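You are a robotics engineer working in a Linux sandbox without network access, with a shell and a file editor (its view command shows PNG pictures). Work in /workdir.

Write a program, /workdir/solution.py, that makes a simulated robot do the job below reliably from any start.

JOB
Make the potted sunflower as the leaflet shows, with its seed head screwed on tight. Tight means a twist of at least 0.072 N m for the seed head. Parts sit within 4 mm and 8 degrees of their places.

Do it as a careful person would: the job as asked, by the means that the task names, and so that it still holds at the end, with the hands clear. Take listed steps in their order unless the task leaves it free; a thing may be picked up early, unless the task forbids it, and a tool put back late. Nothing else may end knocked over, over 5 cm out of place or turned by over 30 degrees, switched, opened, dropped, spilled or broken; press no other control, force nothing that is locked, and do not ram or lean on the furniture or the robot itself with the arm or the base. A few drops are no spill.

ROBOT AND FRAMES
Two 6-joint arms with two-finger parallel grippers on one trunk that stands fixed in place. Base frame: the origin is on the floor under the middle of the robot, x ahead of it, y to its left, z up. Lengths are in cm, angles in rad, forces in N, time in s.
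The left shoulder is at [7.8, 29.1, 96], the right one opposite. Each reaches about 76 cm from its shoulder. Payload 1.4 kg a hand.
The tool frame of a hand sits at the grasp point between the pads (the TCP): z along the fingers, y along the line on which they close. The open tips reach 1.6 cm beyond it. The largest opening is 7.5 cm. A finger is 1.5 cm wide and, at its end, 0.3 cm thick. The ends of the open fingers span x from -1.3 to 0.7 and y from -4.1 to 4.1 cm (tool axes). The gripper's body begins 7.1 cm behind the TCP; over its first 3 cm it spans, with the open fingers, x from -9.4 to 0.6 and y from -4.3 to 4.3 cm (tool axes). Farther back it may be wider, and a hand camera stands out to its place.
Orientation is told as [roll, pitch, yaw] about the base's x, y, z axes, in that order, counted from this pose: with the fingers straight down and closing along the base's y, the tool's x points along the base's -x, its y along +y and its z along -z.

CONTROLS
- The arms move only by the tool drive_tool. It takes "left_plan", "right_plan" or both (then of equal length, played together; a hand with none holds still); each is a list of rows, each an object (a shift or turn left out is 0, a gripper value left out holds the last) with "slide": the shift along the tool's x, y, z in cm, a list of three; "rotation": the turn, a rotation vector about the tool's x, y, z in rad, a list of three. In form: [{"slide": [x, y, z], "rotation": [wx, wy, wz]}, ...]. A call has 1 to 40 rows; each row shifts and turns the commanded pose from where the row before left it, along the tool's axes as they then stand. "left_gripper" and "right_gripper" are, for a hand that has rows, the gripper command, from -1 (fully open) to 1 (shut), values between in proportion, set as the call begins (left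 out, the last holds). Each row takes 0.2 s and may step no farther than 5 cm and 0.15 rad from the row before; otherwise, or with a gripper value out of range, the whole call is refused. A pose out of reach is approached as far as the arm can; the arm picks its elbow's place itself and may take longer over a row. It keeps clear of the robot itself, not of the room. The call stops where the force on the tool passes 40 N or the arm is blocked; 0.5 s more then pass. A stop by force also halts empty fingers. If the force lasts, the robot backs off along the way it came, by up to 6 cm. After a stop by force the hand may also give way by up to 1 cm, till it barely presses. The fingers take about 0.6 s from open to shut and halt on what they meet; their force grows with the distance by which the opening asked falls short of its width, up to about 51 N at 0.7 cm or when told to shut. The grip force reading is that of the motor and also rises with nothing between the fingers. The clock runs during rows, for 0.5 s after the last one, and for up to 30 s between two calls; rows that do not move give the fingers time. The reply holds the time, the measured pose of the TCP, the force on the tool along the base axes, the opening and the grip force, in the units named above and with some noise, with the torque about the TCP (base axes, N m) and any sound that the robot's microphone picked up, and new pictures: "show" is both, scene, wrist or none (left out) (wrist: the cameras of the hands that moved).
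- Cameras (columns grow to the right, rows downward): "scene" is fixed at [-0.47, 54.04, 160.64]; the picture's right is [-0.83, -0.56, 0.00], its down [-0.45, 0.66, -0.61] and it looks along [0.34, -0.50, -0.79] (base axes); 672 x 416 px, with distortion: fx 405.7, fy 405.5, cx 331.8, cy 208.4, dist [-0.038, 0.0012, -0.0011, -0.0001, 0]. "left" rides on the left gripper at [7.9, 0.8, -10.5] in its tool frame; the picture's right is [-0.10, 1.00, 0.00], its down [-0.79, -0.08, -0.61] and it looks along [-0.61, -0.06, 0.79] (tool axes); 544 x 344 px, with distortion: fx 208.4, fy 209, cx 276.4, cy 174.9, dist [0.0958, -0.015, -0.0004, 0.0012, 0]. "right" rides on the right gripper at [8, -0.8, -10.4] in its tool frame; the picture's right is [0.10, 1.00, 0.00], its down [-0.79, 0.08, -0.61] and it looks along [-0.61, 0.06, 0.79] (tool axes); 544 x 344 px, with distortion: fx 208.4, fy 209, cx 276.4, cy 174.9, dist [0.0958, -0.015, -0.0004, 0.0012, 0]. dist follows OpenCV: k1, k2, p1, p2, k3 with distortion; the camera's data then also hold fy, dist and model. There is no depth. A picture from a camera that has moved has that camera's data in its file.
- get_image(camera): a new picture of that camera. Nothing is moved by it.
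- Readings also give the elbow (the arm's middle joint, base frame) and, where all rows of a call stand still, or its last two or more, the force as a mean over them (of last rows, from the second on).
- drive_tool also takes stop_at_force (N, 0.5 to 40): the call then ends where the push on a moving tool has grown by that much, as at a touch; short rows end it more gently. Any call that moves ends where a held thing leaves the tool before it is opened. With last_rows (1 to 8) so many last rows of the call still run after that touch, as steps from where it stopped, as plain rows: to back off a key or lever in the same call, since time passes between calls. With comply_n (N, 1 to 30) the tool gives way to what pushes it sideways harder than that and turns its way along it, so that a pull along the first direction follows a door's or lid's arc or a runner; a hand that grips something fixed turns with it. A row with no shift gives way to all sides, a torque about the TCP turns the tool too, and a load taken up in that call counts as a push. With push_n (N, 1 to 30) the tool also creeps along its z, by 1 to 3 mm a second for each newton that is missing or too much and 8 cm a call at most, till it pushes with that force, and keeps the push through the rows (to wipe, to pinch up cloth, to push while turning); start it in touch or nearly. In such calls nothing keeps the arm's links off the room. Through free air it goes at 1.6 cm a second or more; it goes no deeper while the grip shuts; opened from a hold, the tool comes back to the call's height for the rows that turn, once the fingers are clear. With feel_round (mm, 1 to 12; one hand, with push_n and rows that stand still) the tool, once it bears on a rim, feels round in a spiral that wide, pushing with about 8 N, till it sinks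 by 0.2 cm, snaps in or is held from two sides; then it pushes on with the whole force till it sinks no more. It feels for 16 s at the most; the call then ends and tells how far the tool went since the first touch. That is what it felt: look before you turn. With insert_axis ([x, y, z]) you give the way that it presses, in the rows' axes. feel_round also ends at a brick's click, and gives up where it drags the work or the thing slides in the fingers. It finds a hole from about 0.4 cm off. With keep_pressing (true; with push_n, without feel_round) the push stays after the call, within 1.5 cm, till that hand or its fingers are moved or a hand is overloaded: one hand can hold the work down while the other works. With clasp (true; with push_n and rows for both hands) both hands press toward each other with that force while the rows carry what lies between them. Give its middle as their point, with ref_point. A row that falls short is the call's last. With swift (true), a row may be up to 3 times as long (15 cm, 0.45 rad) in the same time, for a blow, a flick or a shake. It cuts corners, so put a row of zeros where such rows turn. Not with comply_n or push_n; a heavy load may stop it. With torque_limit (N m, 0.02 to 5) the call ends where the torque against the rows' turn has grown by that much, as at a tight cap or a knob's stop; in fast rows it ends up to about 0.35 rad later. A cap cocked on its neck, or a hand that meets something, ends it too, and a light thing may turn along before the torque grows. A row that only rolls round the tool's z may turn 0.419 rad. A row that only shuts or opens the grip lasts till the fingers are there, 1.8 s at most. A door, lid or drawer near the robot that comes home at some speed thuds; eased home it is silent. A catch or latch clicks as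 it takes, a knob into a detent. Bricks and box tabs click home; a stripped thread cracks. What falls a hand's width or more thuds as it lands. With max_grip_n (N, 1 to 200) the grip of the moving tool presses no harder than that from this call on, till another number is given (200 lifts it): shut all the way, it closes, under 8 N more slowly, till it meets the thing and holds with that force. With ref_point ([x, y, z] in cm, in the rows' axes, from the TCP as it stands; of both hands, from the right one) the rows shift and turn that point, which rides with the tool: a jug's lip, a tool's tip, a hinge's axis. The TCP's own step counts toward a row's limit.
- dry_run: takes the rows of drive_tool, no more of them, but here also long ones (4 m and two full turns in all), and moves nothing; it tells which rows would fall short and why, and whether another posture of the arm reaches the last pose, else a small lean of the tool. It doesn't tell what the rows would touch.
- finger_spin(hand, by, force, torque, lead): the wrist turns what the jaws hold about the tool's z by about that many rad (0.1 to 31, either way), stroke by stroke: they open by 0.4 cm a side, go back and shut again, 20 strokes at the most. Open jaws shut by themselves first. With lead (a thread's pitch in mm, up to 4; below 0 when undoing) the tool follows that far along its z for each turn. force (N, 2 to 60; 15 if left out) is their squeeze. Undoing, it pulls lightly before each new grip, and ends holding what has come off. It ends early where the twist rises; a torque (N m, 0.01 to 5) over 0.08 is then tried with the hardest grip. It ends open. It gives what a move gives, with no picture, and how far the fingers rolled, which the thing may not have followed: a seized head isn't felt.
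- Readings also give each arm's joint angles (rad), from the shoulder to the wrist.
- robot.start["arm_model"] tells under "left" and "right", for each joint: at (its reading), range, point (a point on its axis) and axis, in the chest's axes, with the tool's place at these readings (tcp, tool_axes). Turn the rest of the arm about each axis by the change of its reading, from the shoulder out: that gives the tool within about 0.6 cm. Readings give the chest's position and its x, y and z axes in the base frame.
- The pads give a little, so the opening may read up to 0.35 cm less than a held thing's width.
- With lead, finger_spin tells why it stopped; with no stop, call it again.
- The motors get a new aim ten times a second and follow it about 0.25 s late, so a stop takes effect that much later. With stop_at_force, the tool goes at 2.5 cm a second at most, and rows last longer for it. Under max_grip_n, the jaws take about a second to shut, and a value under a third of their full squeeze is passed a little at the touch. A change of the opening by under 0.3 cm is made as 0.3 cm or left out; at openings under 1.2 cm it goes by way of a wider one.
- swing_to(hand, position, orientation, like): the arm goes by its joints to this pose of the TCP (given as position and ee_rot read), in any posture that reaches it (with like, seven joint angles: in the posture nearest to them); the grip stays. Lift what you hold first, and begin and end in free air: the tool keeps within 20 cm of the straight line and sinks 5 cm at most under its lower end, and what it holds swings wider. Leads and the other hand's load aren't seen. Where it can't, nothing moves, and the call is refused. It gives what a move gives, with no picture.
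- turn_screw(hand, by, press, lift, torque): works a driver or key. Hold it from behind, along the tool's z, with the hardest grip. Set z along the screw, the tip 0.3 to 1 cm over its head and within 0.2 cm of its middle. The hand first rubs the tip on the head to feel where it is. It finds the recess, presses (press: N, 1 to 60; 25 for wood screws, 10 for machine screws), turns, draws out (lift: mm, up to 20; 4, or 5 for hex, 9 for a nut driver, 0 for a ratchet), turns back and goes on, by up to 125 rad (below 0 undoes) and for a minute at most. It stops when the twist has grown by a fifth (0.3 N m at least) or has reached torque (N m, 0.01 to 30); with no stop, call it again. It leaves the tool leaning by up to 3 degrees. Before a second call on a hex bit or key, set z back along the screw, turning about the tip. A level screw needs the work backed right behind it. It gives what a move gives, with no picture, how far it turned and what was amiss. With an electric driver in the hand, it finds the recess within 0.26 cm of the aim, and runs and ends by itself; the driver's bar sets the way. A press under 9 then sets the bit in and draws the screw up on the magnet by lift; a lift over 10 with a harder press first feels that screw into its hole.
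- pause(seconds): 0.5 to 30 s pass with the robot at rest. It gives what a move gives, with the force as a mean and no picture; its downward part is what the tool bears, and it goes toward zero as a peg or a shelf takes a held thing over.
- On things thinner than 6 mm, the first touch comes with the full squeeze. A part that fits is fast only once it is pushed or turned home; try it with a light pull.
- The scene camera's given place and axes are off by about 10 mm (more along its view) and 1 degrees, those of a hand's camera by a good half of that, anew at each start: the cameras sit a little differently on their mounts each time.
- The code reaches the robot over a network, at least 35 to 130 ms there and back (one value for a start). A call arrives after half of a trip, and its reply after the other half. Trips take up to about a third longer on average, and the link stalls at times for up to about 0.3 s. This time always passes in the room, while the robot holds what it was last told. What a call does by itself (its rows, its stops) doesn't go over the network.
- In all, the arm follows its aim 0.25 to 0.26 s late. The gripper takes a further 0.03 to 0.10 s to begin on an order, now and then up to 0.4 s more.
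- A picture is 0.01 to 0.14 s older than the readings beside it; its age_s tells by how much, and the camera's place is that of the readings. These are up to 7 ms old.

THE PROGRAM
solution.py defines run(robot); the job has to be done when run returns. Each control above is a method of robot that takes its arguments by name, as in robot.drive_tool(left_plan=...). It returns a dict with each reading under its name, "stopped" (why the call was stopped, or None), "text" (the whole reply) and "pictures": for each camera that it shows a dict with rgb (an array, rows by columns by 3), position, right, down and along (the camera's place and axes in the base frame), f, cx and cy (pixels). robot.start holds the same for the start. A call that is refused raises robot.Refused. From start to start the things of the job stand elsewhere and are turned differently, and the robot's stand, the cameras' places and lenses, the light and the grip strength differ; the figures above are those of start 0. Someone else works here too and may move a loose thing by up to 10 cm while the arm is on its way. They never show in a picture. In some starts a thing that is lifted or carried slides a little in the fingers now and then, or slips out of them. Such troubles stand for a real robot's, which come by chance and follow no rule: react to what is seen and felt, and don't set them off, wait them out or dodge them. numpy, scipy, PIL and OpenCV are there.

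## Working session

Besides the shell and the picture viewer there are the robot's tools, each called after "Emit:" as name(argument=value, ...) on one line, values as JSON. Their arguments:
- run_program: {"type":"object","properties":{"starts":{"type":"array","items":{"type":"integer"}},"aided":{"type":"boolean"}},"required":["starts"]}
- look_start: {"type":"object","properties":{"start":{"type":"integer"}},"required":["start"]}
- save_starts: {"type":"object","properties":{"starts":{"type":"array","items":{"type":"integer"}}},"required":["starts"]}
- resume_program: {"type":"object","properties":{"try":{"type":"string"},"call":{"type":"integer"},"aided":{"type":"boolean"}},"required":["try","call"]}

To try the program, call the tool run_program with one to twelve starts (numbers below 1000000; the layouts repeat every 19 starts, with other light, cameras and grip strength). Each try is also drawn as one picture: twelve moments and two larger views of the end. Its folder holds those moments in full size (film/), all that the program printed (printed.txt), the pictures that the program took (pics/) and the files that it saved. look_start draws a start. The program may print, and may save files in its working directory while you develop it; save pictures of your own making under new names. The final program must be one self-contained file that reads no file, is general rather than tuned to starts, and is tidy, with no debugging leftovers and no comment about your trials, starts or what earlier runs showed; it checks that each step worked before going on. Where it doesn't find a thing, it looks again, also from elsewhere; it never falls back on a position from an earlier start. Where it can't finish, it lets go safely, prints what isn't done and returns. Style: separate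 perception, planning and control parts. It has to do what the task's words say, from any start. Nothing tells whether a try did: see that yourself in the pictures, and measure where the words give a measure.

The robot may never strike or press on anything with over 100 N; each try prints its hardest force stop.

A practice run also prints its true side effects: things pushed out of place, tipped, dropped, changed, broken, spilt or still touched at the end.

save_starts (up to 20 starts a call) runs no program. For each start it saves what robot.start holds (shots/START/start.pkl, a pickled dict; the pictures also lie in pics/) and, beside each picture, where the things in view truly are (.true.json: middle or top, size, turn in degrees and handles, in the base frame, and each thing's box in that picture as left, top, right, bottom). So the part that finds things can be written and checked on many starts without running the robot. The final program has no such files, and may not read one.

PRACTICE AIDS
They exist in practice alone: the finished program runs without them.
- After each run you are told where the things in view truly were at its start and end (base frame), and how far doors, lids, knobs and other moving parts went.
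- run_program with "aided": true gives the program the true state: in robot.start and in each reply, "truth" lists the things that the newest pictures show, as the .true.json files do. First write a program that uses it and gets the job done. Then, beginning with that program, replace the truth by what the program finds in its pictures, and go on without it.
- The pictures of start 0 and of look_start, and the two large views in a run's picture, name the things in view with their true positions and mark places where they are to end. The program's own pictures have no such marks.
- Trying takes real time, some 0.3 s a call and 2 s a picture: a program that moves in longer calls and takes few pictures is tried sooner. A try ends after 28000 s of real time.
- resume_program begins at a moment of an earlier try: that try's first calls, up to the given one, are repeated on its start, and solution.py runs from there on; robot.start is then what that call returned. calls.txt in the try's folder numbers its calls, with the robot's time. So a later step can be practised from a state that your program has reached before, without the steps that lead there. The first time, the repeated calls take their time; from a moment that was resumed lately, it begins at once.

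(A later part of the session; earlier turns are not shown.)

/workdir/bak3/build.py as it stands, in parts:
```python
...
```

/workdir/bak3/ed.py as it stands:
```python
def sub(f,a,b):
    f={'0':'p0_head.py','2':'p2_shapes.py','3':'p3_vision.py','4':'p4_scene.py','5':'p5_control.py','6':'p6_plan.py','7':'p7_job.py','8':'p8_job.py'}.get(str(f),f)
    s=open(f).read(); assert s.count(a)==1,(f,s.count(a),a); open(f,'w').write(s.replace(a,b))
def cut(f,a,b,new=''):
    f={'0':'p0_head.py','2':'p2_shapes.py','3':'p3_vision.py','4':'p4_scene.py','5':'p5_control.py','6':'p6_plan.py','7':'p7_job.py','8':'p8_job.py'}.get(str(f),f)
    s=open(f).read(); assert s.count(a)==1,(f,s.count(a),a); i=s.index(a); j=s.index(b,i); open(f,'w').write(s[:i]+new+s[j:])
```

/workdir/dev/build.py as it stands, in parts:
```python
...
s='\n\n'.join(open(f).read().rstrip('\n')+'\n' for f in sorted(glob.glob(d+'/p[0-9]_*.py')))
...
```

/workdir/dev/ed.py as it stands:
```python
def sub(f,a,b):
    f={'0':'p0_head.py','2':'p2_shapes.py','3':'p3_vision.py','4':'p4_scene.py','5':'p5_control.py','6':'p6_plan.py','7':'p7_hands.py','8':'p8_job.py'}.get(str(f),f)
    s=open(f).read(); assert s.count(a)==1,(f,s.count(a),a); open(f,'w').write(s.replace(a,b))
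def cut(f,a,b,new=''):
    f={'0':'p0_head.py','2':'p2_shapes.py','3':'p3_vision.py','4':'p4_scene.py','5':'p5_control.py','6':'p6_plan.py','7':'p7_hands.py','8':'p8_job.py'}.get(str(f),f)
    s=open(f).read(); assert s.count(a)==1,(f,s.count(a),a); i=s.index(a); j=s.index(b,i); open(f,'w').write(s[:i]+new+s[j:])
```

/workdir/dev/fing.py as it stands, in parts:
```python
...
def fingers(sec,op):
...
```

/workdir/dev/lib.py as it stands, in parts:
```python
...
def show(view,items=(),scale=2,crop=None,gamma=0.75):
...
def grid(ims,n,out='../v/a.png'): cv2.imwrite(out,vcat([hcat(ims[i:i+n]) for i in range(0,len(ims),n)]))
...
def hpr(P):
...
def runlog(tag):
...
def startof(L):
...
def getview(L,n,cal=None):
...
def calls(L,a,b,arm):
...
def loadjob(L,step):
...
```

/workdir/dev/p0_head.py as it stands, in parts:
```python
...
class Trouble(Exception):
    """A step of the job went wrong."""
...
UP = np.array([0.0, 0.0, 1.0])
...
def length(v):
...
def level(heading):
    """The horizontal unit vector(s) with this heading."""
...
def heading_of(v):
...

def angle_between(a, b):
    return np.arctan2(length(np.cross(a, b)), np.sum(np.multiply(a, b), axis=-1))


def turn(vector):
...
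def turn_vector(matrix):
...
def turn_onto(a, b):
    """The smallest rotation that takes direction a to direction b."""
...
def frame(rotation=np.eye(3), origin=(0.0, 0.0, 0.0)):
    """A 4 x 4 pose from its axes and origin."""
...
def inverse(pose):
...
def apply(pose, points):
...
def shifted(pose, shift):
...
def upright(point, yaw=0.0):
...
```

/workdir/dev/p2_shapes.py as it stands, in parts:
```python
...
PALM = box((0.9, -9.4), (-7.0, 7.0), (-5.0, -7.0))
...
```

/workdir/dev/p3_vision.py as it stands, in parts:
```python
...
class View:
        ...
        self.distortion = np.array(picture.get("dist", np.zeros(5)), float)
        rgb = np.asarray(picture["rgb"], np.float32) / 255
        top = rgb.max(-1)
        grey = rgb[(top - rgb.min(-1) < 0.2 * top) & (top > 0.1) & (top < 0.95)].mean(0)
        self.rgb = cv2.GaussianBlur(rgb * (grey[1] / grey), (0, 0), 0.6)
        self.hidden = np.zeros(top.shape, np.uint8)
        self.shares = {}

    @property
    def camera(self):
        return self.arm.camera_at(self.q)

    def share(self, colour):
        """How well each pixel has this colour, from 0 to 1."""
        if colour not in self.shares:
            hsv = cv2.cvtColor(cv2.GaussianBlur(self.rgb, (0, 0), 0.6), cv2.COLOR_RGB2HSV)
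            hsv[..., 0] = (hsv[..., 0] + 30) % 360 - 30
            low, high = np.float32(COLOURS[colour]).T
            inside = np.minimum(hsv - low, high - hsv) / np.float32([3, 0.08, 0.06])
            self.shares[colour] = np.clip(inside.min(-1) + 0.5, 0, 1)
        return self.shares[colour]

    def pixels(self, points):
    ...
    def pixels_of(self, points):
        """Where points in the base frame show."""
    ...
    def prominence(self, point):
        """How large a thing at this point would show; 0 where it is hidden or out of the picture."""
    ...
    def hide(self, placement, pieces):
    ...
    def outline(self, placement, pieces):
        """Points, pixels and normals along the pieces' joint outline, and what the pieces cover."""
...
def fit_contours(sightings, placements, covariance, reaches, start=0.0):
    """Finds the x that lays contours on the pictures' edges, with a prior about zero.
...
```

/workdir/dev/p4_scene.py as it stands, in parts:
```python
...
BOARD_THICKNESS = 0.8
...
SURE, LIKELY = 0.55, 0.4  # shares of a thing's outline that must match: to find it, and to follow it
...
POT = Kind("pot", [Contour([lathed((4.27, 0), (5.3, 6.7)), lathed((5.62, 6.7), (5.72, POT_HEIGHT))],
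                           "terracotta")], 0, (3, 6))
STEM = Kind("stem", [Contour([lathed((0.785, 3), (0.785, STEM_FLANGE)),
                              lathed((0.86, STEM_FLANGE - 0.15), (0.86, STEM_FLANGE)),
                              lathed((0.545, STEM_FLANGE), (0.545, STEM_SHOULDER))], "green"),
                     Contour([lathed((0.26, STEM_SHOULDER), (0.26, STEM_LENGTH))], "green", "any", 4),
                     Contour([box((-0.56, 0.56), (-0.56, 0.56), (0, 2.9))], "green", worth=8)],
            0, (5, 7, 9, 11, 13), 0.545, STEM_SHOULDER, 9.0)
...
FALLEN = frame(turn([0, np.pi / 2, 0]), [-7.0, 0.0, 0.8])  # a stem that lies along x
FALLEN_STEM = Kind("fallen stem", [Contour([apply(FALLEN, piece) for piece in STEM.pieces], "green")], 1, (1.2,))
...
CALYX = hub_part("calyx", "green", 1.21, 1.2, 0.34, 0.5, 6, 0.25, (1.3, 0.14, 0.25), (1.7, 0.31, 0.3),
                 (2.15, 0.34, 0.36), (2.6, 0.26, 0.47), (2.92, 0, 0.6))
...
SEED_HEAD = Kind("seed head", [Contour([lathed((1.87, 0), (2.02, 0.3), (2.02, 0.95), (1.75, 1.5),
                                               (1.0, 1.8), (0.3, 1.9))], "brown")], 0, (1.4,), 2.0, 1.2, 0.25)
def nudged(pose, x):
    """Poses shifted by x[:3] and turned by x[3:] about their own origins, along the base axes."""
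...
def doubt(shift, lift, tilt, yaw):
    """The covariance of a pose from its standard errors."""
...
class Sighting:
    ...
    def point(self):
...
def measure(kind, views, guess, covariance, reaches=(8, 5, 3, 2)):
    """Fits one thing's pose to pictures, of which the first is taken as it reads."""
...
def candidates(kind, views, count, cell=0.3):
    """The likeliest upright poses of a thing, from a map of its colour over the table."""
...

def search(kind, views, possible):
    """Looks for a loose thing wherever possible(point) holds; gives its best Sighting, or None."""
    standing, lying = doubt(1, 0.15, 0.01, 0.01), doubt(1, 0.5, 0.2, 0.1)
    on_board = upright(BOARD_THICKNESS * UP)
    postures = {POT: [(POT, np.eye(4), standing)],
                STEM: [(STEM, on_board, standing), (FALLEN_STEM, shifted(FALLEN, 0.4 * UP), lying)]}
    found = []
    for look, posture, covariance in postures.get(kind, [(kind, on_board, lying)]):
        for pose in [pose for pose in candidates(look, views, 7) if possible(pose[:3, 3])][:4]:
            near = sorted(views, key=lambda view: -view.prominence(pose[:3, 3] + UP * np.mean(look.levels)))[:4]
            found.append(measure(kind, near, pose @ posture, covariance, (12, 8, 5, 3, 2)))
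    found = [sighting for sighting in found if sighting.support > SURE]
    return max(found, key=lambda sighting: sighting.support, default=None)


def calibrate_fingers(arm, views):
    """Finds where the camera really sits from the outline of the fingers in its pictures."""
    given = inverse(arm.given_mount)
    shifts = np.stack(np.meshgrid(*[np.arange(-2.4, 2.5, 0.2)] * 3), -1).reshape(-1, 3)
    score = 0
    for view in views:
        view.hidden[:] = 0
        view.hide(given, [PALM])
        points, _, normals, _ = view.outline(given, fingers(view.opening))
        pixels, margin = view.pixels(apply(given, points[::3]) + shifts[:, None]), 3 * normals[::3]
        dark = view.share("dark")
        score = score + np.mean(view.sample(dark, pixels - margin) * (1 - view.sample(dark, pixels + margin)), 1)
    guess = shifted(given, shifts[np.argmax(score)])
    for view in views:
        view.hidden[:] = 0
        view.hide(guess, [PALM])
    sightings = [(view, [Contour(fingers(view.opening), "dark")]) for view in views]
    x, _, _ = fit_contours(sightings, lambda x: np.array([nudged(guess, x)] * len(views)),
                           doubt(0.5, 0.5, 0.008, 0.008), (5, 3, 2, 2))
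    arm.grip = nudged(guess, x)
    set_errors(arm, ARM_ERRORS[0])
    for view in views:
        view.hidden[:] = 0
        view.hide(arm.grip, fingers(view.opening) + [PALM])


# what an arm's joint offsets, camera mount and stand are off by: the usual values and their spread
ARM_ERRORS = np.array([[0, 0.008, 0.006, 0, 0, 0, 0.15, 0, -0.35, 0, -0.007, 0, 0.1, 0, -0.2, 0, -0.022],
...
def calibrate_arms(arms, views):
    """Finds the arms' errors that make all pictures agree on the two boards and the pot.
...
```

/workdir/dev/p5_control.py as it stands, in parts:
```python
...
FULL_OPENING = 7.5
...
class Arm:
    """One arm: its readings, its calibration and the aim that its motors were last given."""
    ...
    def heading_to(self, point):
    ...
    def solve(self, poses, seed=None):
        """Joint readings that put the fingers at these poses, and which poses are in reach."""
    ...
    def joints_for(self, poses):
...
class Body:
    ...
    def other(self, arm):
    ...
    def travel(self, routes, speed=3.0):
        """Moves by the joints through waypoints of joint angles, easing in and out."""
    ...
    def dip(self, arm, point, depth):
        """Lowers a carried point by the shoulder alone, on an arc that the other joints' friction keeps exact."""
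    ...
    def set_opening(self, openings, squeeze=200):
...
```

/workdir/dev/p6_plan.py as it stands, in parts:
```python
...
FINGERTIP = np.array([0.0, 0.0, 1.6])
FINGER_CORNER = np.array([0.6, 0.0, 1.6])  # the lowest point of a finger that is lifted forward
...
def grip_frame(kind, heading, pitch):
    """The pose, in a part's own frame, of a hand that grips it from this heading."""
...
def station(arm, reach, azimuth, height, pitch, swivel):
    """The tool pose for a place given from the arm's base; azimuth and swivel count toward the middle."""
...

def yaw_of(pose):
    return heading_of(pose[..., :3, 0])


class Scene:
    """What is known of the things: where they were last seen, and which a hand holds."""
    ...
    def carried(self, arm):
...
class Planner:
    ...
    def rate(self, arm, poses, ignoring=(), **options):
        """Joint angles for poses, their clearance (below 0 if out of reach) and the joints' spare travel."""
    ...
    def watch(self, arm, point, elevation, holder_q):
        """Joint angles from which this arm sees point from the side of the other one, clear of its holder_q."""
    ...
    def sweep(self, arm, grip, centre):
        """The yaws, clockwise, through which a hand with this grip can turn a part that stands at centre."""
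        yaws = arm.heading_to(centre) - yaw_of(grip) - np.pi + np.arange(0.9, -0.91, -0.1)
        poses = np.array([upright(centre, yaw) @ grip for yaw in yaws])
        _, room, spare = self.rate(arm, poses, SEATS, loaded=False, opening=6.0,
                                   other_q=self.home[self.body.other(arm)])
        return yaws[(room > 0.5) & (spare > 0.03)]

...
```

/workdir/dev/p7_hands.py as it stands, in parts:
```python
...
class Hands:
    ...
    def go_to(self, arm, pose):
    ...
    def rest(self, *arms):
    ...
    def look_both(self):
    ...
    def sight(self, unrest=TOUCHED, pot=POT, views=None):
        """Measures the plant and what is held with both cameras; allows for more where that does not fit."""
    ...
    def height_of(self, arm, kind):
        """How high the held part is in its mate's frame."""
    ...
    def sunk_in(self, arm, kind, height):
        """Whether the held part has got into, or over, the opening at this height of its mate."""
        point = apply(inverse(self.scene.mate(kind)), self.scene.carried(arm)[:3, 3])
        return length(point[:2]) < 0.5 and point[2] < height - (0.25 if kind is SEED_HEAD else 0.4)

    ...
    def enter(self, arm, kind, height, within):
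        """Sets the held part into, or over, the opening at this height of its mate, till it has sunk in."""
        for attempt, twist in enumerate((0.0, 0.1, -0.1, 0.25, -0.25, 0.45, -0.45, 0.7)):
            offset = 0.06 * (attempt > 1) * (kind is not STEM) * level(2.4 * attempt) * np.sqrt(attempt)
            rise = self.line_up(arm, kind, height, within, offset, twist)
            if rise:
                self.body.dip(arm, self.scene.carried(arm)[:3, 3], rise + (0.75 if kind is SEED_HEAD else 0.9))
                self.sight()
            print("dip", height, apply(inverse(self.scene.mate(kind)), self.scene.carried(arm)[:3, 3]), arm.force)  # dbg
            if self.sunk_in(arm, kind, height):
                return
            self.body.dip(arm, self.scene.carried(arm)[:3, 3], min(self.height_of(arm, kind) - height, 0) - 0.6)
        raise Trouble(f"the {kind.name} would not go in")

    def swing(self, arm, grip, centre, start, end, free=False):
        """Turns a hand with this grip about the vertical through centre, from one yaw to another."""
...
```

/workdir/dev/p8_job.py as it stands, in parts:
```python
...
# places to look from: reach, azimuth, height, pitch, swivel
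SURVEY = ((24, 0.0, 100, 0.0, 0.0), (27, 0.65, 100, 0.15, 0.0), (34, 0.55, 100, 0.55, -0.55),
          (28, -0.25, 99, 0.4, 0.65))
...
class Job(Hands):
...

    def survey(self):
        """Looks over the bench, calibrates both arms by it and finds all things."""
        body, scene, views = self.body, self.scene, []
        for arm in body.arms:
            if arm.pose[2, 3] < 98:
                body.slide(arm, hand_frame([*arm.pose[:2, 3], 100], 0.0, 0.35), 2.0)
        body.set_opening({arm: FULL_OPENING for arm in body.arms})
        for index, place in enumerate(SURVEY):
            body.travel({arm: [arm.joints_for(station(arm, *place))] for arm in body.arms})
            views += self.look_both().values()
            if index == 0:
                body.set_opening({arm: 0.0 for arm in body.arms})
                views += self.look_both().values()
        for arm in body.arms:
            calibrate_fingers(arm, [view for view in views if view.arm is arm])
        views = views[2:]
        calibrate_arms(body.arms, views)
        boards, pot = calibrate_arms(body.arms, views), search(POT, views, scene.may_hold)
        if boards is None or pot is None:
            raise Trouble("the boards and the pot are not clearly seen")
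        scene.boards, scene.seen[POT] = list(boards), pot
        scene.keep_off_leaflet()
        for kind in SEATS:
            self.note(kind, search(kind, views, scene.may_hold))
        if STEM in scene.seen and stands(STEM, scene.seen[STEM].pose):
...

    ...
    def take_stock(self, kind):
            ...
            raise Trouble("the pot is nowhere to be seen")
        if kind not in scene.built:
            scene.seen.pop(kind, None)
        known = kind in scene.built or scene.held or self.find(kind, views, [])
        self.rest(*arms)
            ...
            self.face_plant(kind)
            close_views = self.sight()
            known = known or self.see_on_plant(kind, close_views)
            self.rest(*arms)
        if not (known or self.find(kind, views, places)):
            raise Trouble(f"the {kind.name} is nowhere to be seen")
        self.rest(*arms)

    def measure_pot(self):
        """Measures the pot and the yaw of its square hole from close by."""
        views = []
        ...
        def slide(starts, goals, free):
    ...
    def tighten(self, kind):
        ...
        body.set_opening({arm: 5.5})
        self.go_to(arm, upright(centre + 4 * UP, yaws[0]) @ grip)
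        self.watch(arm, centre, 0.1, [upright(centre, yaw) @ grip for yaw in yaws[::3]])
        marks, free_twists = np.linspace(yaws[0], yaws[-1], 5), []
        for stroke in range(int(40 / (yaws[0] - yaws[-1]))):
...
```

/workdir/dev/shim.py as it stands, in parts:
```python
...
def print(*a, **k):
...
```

View /workdir/v/a.png

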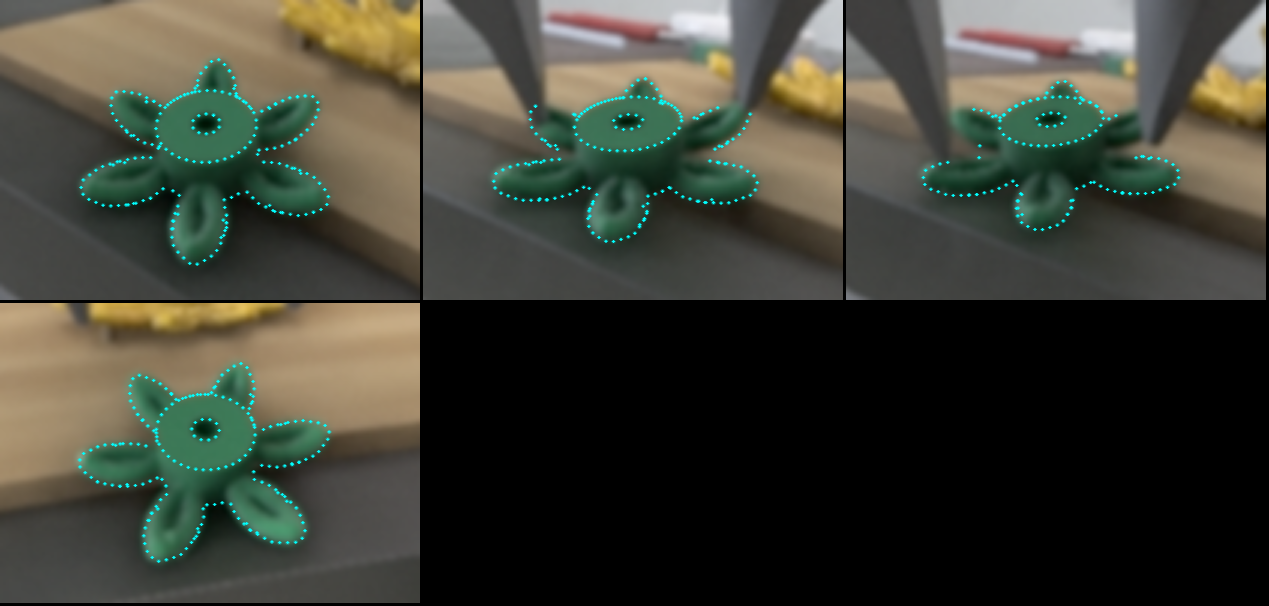

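```bash
cd /workdir/dev; cat > t.py <<'E'
from lib import *
L=runlog('026_start1')
calls(L,177,190,'left')
for v in L['views']:
    if 177<v['n']<240 and 'calyx' in v['truth']: t=v['truth']['calyx']; print(v['n'],t['centre'],t['size'],t['call'])
for tag in ('026_start0','026_start3'):
    L=runlog(tag); job=loadjob(L,7); pl=job.planner; sc=job.scene; kind=SEED_HEAD; centre=sc.seen[kind].point; body=job.body
    for pitch in (0.5,0.6):
        grip=shifted(grip_frame(kind,0.,pitch),-0.25*UP)
        for arm in body.arms:
            yaws=pl.sweep(arm,grip,centre); 
            if len(yaws)<3: continue
            r=[]
            for a,b in ((0,None),(3,-3),(5,-5),(0,-6),(6,None)):
                hq=np.array([arm.solve(upright(centre,y)@grip,pl.rate(arm,(upright(centre,y)@grip)[None])[0][0])[0] for y in yaws[a:b][::3]])
                if len(hq): r.append(pl.watch(body.other(arm),centre,0.1,hq) is not None)
            print(tag,pitch,arm.name,len(yaws),yaws[[0,-1]]-arm.heading_to(centre),r)
E
python3 t.py | cut -c1-150 | awk 'NR<60'
```

```text
177 16 320.1 [34.71, 33.09, 81.11] 3.89 F [0.5, -0.4, 1.0] M [0.03, 0.03, -0.03]
179 7 322.3 [35.67, 32.72, 78.17] 3.89 F [0.8, 0.5, 1.8] M [-0.01, 0.04, -0.01]
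181 3 323.6 [35.96, 32.82, 78.36] 3.89 F [-0.1, 0.2, -0.6] M [0.02, 0.04, -0.01]
183 4 325.1 [35.53, 32.94, 77.8] 3.89 F [-0.1, -0.4, 1.3] M [-0.02, 0.0, 0.02]
185 5 326.8 [35.05, 32.94, 77.06] 3.89 F [-0.9, -0.5, 1.5] M [-0.01, 0.04, 0.0]
187 4 329.7 [35.07, 32.95, 77.03] 0.0 F [-1.1, -0.2, 0.5] M [-0.01, 0.07, -0.02]
188 2 330.7 [35.09, 32.93, 77.04] 0.0 F [-0.5, 0.3, 0.3] M [0.0, 0.01, -0.01]
189 4 332.5 [35.1, 32.94, 77.04] 1.81 F [0.6, 0.4, -0.7] M [-0.05, 0.06, -0.02]
190 10 335.1 [33.91, 31.32, 81.45] 1.81 F [1.7, -0.3, -0.6] M [0.0, 0.0, -0.01]
178 [37.2, 34.0, 76.2] [6.4, 5.7, 1.2] 178
180 [37.2, 34.0, 76.2] [6.4, 5.7, 1.2] 180
182 [37.2, 34.0, 76.2] [6.4, 5.7, 1.2] 182
184 [37.2, 34.0, 76.2] [6.4, 5.7, 1.2] 184
186 [37.2, 34.0, 76.2] [6.4, 5.7, 1.2] 186
194 [37.2, 34.0, 76.2] [6.4, 5.7, 1.2] 194
196 [37.2, 34.0, 76.2] [6.4, 5.7, 1.2] 196
198 [37.2, 34.0, 76.2] [6.4, 5.7, 1.2] 198
203 [37.2, 34.0, 76.2] [6.4, 5.7, 1.2] 203
204 [37.2, 34.0, 76.2] [6.4, 5.7, 1.2] 204
208 [37.2, 34.0, 76.2] [6.4, 5.7, 1.2] 208
210 [37.2, 34.0, 76.2] [6.4, 5.7, 1.2] 210
215 [37.2, 34.0, 76.2] [6.4, 5.7, 1.2] 215
219 [37.2, 34.0, 76.2] [6.4, 5.7, 1.2] 219
221 [37.2, 34.0, 76.2] [6.4, 5.7, 1.2] 221
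223 [37.2, 34.0, 76.2] [6.4, 5.7, 1.2] 223
228 [37.2, 34.0, 76.2] [6.4, 5.7, 1.2] 228
229 [37.2, 34.0, 76.2] [6.4, 5.7, 1.2] 229
234 [37.2, 34.0, 76.2] [6.4, 5.7, 1.2] 234
238 [37.2, 34.0, 76.2] [6.4, 5.7, 1.2] 238
026_start0 0.5 left 19 [-5.383 -7.183] [True, True, True, True, True]
026_start0 0.5 right 16 [-5.583 -7.083] [True, True, True, True, True]
026_start0 0.6 left 19 [-5.383 -7.183] [True, True, True, True, True]
026_start0 0.6 right 19 [-5.383 -7.183] [True, True, True, True, True]
026_start3 0.5 left 19 [-5.383 -7.183] [True, True, True, True, True]
026_start3 0.5 right 18 [-5.483 -7.183] [True, True, True, True, True]
026_start3 0.6 left 19 [-5.383 -7.183] [True, True, True, True, True]
026_start3 0.6 right 19 [-5.383 -7.183] [True, True, True, True, True]
```

```bash
cd /workdir/dev; cat > t.py <<'E'
from lib import *
L=runlog('026_start1')
print([c['reply']['text'] for c in L['calls'] if c['n']==187][0][:700])
f=[f for f in L['fits'] if f['at']==186][0]; v=getview(L,186); P=f['found']['CALYX'][0]; a=v.arm
print(apply(inverse(P)@a.pose,np.array([FINGER_CORNER,FINGERTIP,[0,0,0]])), hpr(a.pose), np.sqrt(np.diag(f['found']['CALYX'][1])), v.camera[:3,3])
v.hidden[:]=0
it=[(v.outline(a.grip,fingers(a.opening))[1],(0,0,255))]+[(v.outline(inverse(v.camera)@P,c.pieces)[1],(255,255,0)) for c in CALYX.contours]
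c=v.pixels_of(P[:3,3])
grid([show(v,[],7,(c[0]-55,c[1]-55,c[0]+55,c[1]+25)),show(v,it,7,(c[0]-55,c[1]-55,c[0]+55,c[1]+25))],2)
for x in L['views'][-1]['arms'].values(): print(inverse(x['grip'])[:3,3])
E
python3 t.py | cut -c1-350 | awk 'NR<60'
```

```text
clock: 329.7
left_position: [35.07, 32.95, 77.03]
left_ee_rot: [-0.201, -0.693, 0.831]
left_ft_force: [-1.1, -0.2, 0.5]
left_mean force: [-0.24, -0.36, 1.06]
left_moment: [-0.01, 0.07, -0.02]
left_grip_width: 0.0
left_grip_force: 26.8
left_joint angles: [-0.002, 0.232, 0.0, 2.77, -0.508, 1.902, 0.644]
left_elbow: [14.1, 30.0, 121.68]
right_position: [26.43, -33.1, 101.96]
right_ee_rot: [0.004, -0.31, -0.15]
right_ft_force: [1.6, 0.5, 0.6]
right_mean force: [0.59, 0.09, 0.32]
right_moment: [-0.03, 0.02, -0.02]
right_grip_width: 0.0
right_grip_force: 40.2
right_joint angles: [-0.154, -0.354, 0.0, 1.948, 1.236, 1.567, -0.003]
right_elbow: [-1.11, -28.9, 120.8]
left joints allow a turn about the
[[-0.255  0.036  0.624]
 [ 0.273  0.135  0.893]
 [-0.411 -0.096  2.321]] [ 0.5   0.77 -0.28] [0.138 0.088 0.031 0.01  0.015 0.015] [24.243 26.443 79.032]
[  8.65    1.274 -10.492]
[  8.408  -1.296 -10.261]
```

View /workdir/v/a.png

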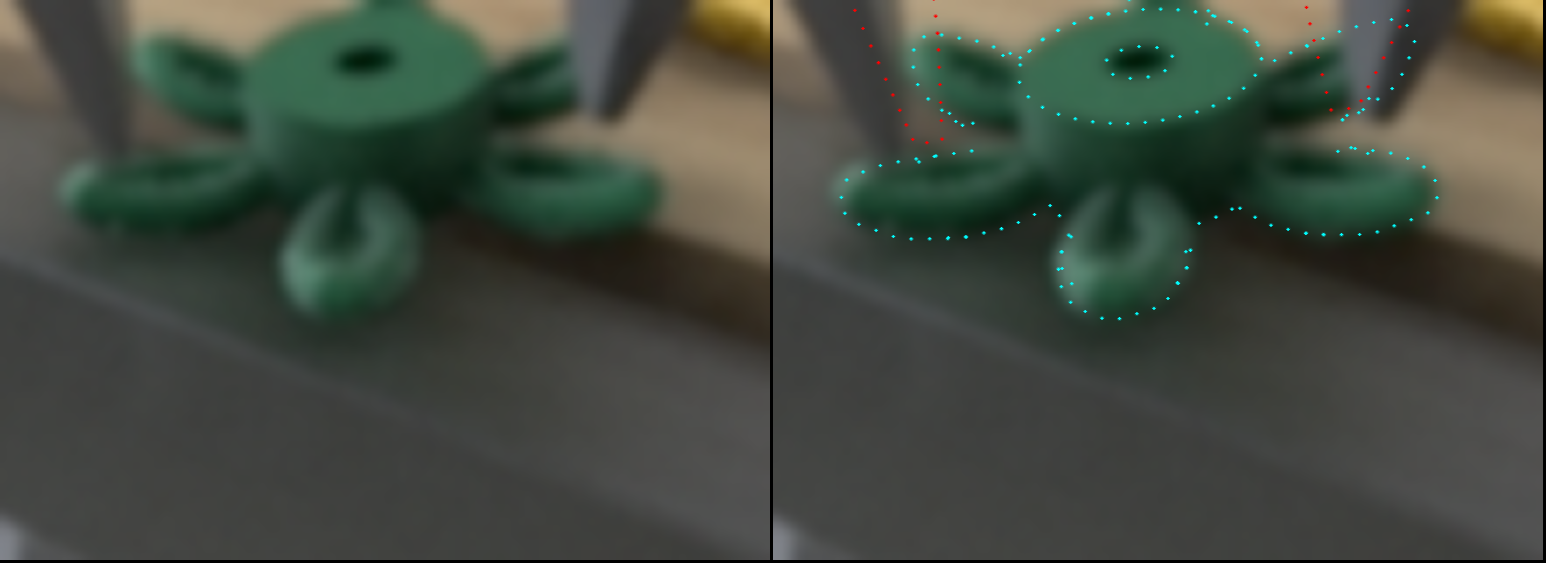

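```bash
cd /workdir/dev; cat > t.py <<'E'
from lib import *
L=runlog('026_start1'); cal=L['views'][-1]['arms']
print([(v['n'],v['arm'],v['arms'][v['arm']]['opening']) for v in L['views'][:10]])
ims=[]
for n in (L['views'][0]['n'],L['views'][2]['n'],186,178):
    v=getview(L,n,cal); a=v.arm; v.hidden[:]=0
    ims.append(show(v,[(v.outline(a.grip,fingers(a.opening))[1],(0,0,255))],2,(110,120,440,344)))
grid(ims,2)
for tag in ('026_start0','026_start1','026_start2','026_start3','025_start1','024_start1'):
    try: M=runlog(tag)
    except Exception as e: continue
    S=startof(M)
    for n,x in M['views'][-1]['arms'].items():
        g=Arm(S,n).given_mount; print(tag,n,inverse(x['grip'])[:3,3],g[:3,3],turn_vector((x['grip']@g)[:3,:3]))
E
python3 t.py | cut -c1-350 | awk 'NR<60'
```

```text
[(3, 'left', 7.51), (4, 'right', 7.51), (6, 'left', 0.0), (7, 'right', 0.0), (9, 'left', 0.0), (10, 'right', 0.0), (12, 'left', 0.0), (13, 'right', 0.0), (15, 'left', 0.0), (16, 'right', 0.0)]
026_start0 left [ 7.213  1.385 -9.362] [  7.906   0.741 -10.492] [-0.008 -0.002  0.006]
026_start0 right [  6.98   -1.034 -10.354] [  7.983  -0.732 -10.479] [-0.007 -0.002 -0.005]
026_start1 left [  8.65    1.274 -10.492] [  7.866   0.831 -10.51 ] [ 0.002 -0.001 -0.   ]
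026_start1 right [  8.408  -1.296 -10.261] [  7.955  -0.9   -10.519] [-0.003 -0.001 -0.007]
026_start2 left [  7.492   0.687 -10.363] [  7.863   0.754 -10.528] [-0.006 -0.004  0.   ]
026_start2 right [  8.209   0.036 -10.693] [  7.994  -0.767 -10.51 ] [-0.005  0.004  0.002]
026_start3 left [  8.253   0.745 -10.53 ] [  7.863   0.771 -10.526] [-0.001 -0.011 -0.006]
026_start3 right [  8.46   -0.68  -10.617] [  7.994  -0.766 -10.542] [-0.008  0.003 -0.002]
025_start1 left [  8.695   1.283 -10.577] [  7.866   0.831 -10.51 ] [ 0.001 -0.001 -0.   ]
025_start1 right [  8.418  -1.291 -10.278] [  7.955  -0.9   -10.519] [-0.003 -0.001 -0.007]
024_start1 left [  8.251   1.207 -10.005] [  7.866   0.831 -10.51 ] [-0.002 -0.002 -0.   ]
024_start1 right [  8.393  -1.301 -10.192] [  7.955  -0.9   -10.519] [-0.    -0.002 -0.006]
```

View /workdir/v/a.png

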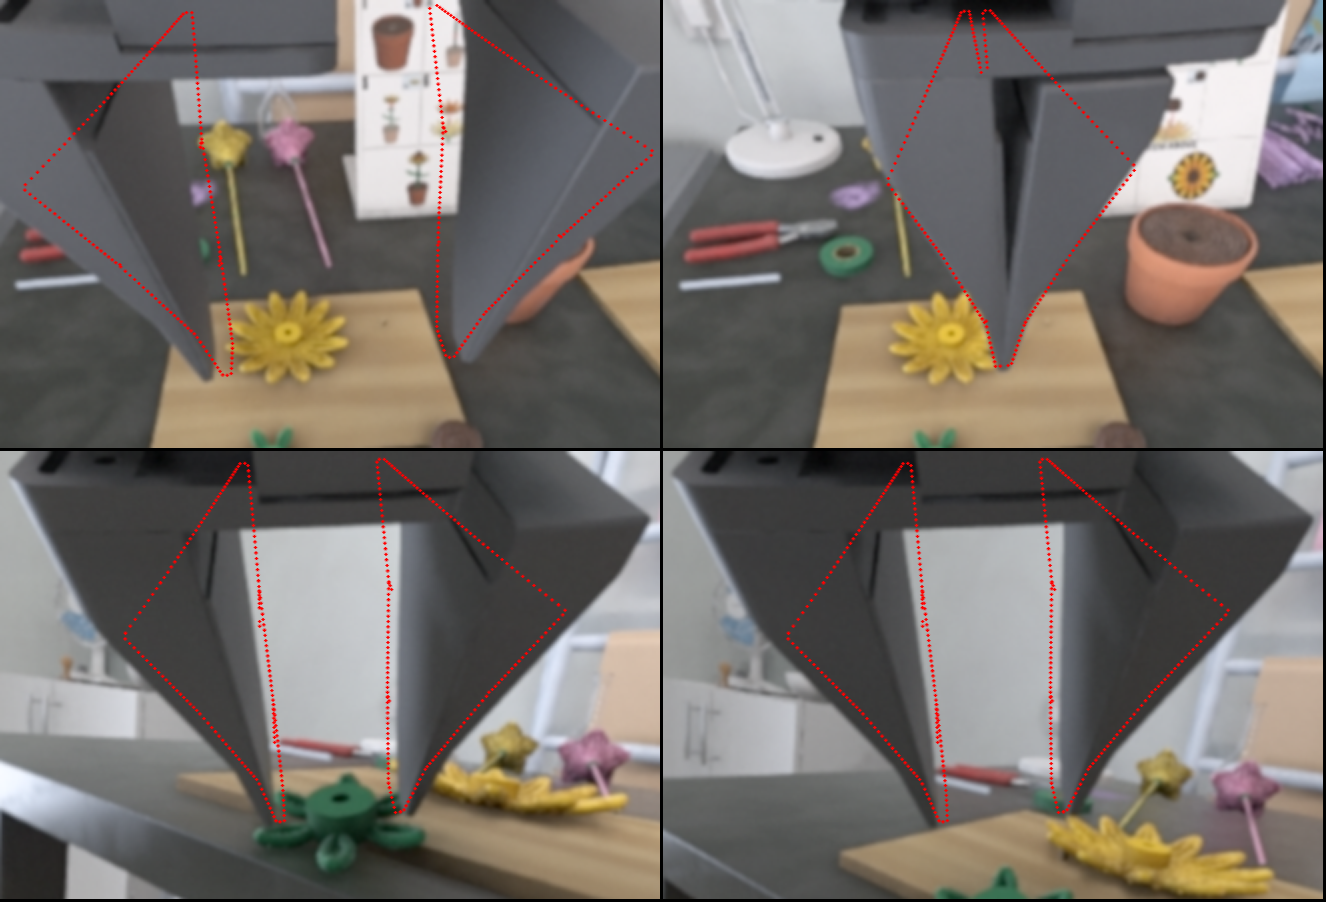

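```bash
cd /workdir/dev; cat > e1.py <<'E'
from ed import *
sub(8,'''SURVEY = (''','''AT_WALL = ((32, 0.0, 104, 0.95, 0.45), (32, 0.0, 104, 0.95, -0.2))
SURVEY = (''')
cut(8,'''        body.set_opening({arm: FULL_OPENING for arm in body.arms})''','''        calibrate_arms(body.arms, views)
        boards''','''        self.tour(AT_WALL, FULL_OPENING, views)
        self.tour(AT_WALL[-1:] + SURVEY, 0.0, views)
        if not all([calibrate_fingers(arm, [view for view in views if view.arm is arm]) for arm in body.arms]):
            raise Trouble("the fingers are not clearly seen")
        views = views[-2 * len(SURVEY):]
''')
sub(8,'''    def survey(self):''','''    def tour(self, places, opening, views):
        """Takes a picture with both hands from each of these places."""
        self.body.set_opening({arm: opening for arm in self.body.arms})
        for place in places:
            self.body.travel({arm: [arm.joints_for(station(arm, *place))] for arm in self.body.arms})
            views += self.look_both().values()

    def survey(self):''')
sub(4,'''    """Finds where the camera really sits from the outline of the fingers in its pictures."""''','''    """Finds where the camera really sits from the outline of the fingers in its pictures; tells if that is sure."""''')
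sub(4,'''    x, _, _ = fit_contours(sightings, lambda x: np.array([nudged(guess, x)] * len(views)),
                           doubt(0.5, 0.5, 0.008, 0.008), (5, 3, 2, 2))''','''    x, _, matched = fit_contours(sightings, lambda x: np.array([nudged(guess, x)] * len(views)),
                                 doubt(0.5, 0.5, 0.008, 0.008), (5, 3, 2, 2))
    print("fingers", inverse(guess)[:3, 3], inverse(nudged(guess, x))[:3, 3], np.array([m.mean() for m in matched]))  # dbg''')
sub(4,'''        view.hide(arm.grip, fingers(view.opening) + [PALM])

''','''        view.hide(arm.grip, fingers(view.opening) + [PALM])
    return max(points.mean() for points, view in zip(matched, views) if view.opening > 3) > LIKELY

''')
# tilted guesses
cut(4,'''def search(''','''def calibrate_fingers''','''def search(kind, views, possible):
    """Looks for a loose thing wherever possible(point) holds; gives its best Sighting, or None."""
    standing, lying = doubt(1, 0.15, 0.01, 0.01), doubt(1, 0.5, 0.2, 0.1)
    on_board = upright(BOARD_THICKNESS * UP)
    looks = {POT: [(POT, [np.eye(4)], standing)],
             STEM: [(STEM, [on_board], standing), (FALLEN_STEM, [shifted(FALLEN, 0.4 * UP)], lying)]}
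    over_edge = [frame(turn(0.3 * level(heading)), 0.5 * UP) for heading in np.arange(4) * np.pi / 2]
    found = []
    for look, postures, covariance in looks.get(kind, [(kind, [on_board, np.eye(4), *over_edge], lying)]):
        for pose in [pose for pose in candidates(look, views, 7) if possible(pose[:3, 3])][:4]:
            near = sorted(views, key=lambda view: -view.prominence(pose[:3, 3] + UP * np.mean(look.levels)))[:4]
            for posture in postures:
                guess = pose @ posture if kind is STEM else shifted(posture @ upright(0.0, yaw_of(pose)), pose[:3, 3])
                found.append(measure(kind, near, guess, covariance, (12, 8, 5, 3, 2)))
                if not 0.15 < found[-1].support < 0.78:
                    break
    print("search", kind.name, [(s.point.round(1).tolist(), round(float(s.tilt), 2), round(float(s.support), 2)) for s in sorted(found, key=lambda s: -s.support)[:3]])  # dbg
    found = [sighting for sighting in found if sighting.support > SURE]
    return max(found, key=lambda sighting: sighting.support, default=None)


''')
sub(6,'''def yaw_of(pose):
    return heading_of(pose[..., :3, 0])


''','')
sub(0,'''def angle_between(''','''def yaw_of(pose):
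    return heading_of(pose[..., :3, 0])


def angle_between(''')
# dips
sub(7,'''        return length(point[:2]) < 0.5 and point[2] < height - (0.25 if kind is SEED_HEAD else 0.4)''','''        return length(point[:2]) < 0.5 and point[2] < height - 0.25''')
sub(7,'''                self.sight()
            print("dip"''','''                self.sight()
            if 0.12 < height - self.height_of(arm, kind) < (0.3 if kind is SEED_HEAD else 0.5):
                self.body.dip(arm, self.scene.carried(arm)[:3, 3], 0.5)
                self.sight()
            print("dip"''')
sub(7,'''enumerate((0.0, 0.1, -0.1, 0.25, -0.25, 0.45, -0.45, 0.7)):''','''enumerate((0.0, 0.1, -0.1, 0.23, -0.23, 0.38, -0.38, 0.54, -0.54, 0.7, -0.7)):''')
# tighten
sub(8,'''        self.go_to(arm, upright(centre + 4 * UP, yaws[0]) @ grip)
        self.watch(arm, centre, 0.1, [upright(centre, yaw) @ grip for yaw in yaws[::3]])
''','''        self.go_to(arm, upright(centre + 3 * UP, yaws.mean()) @ grip)
        self.watch(arm, centre, 0.1, [upright(centre, yaw) @ grip for yaw in yaws[::3]])
        self.sight()
        body.slide(arm, upright(scene.seen[kind].point + UP, yaws.mean()) @ grip, 0.5)
        self.swing(arm, grip, scene.seen[kind].point + 0.6 * UP, yaws.mean(), yaws[0], free=True)
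''')
sub(6,'''        poses = np.array([upright(centre, yaw) @ grip for yaw in yaws])
        _, room, spare''','''        poses = np.array([upright(centre + UP, yaw) @ grip for yaw in yaws])
        _, room, spare''')
# keep a close estimate
sub(8,'''        if kind not in scene.built:
            scene.seen.pop(kind, None)
        known''','''        before = None if kind in scene.built else scene.seen.pop(kind, None)
        known''')
sub(8,'''            raise Trouble(f"the {kind.name} is nowhere to be seen")
        self.rest(*arms)''','''            raise Trouble(f"the {kind.name} is nowhere to be seen")
        now = scene.seen.get(kind)
        if before and now and length(now.point - before.point) < 1 and angle_between(now.axis, before.axis) < 0.2:
            now.pose = frame(turn_onto(now.axis, before.axis) @ now.pose[:3, :3], now.point)
        self.rest(*arms)''')
sub(4,'''    @property
    def tilt(self):
        return angle_between(self.pose[:3, 2], UP)''','''    @property
    def axis(self):
        return self.pose[:3, 2]

    @property
    def tilt(self):
        return angle_between(self.axis, UP)''')
E
python3 e1.py && python3 build.py stop=1 && grep -n "views\b" p8_job.py | head -20
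```

```text
2027 lines
17:    def tour(self, places, opening, views):
22:            views += self.look_both().values()
26:        body, scene, views = self.body, self.scene, []
30:        self.tour(AT_WALL, FULL_OPENING, views)
31:        self.tour(AT_WALL[-1:] + SURVEY, 0.0, views)
32:        if not all([calibrate_fingers(arm, [view for view in views if view.arm is arm]) for arm in body.arms]):
34:        views = views[-2 * len(SURVEY):]
35:        calibrate_arms(body.arms, views)
36:        boards, pot = calibrate_arms(body.arms, views), search(POT, views, scene.may_hold)
42:            self.note(kind, search(kind, views, scene.may_hold))
60:    def find(self, kind, views, places):
62:        while len(views) < 3 or not self.note(kind, search(kind, views, self.scene.may_hold)):
70:                    views.append(self.body.look(arm))
96:        views, places = [], list(SURVEY + ELSEWHERE)
97:        if not self.find(POT, views, places):
100:        known = kind in scene.built or scene.held or self.find(kind, views, [])
104:            close_views = self.sight()
105:            known = known or self.see_on_plant(kind, close_views)
107:        if not (known or self.find(kind, views, places)):
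116:        views = []
```

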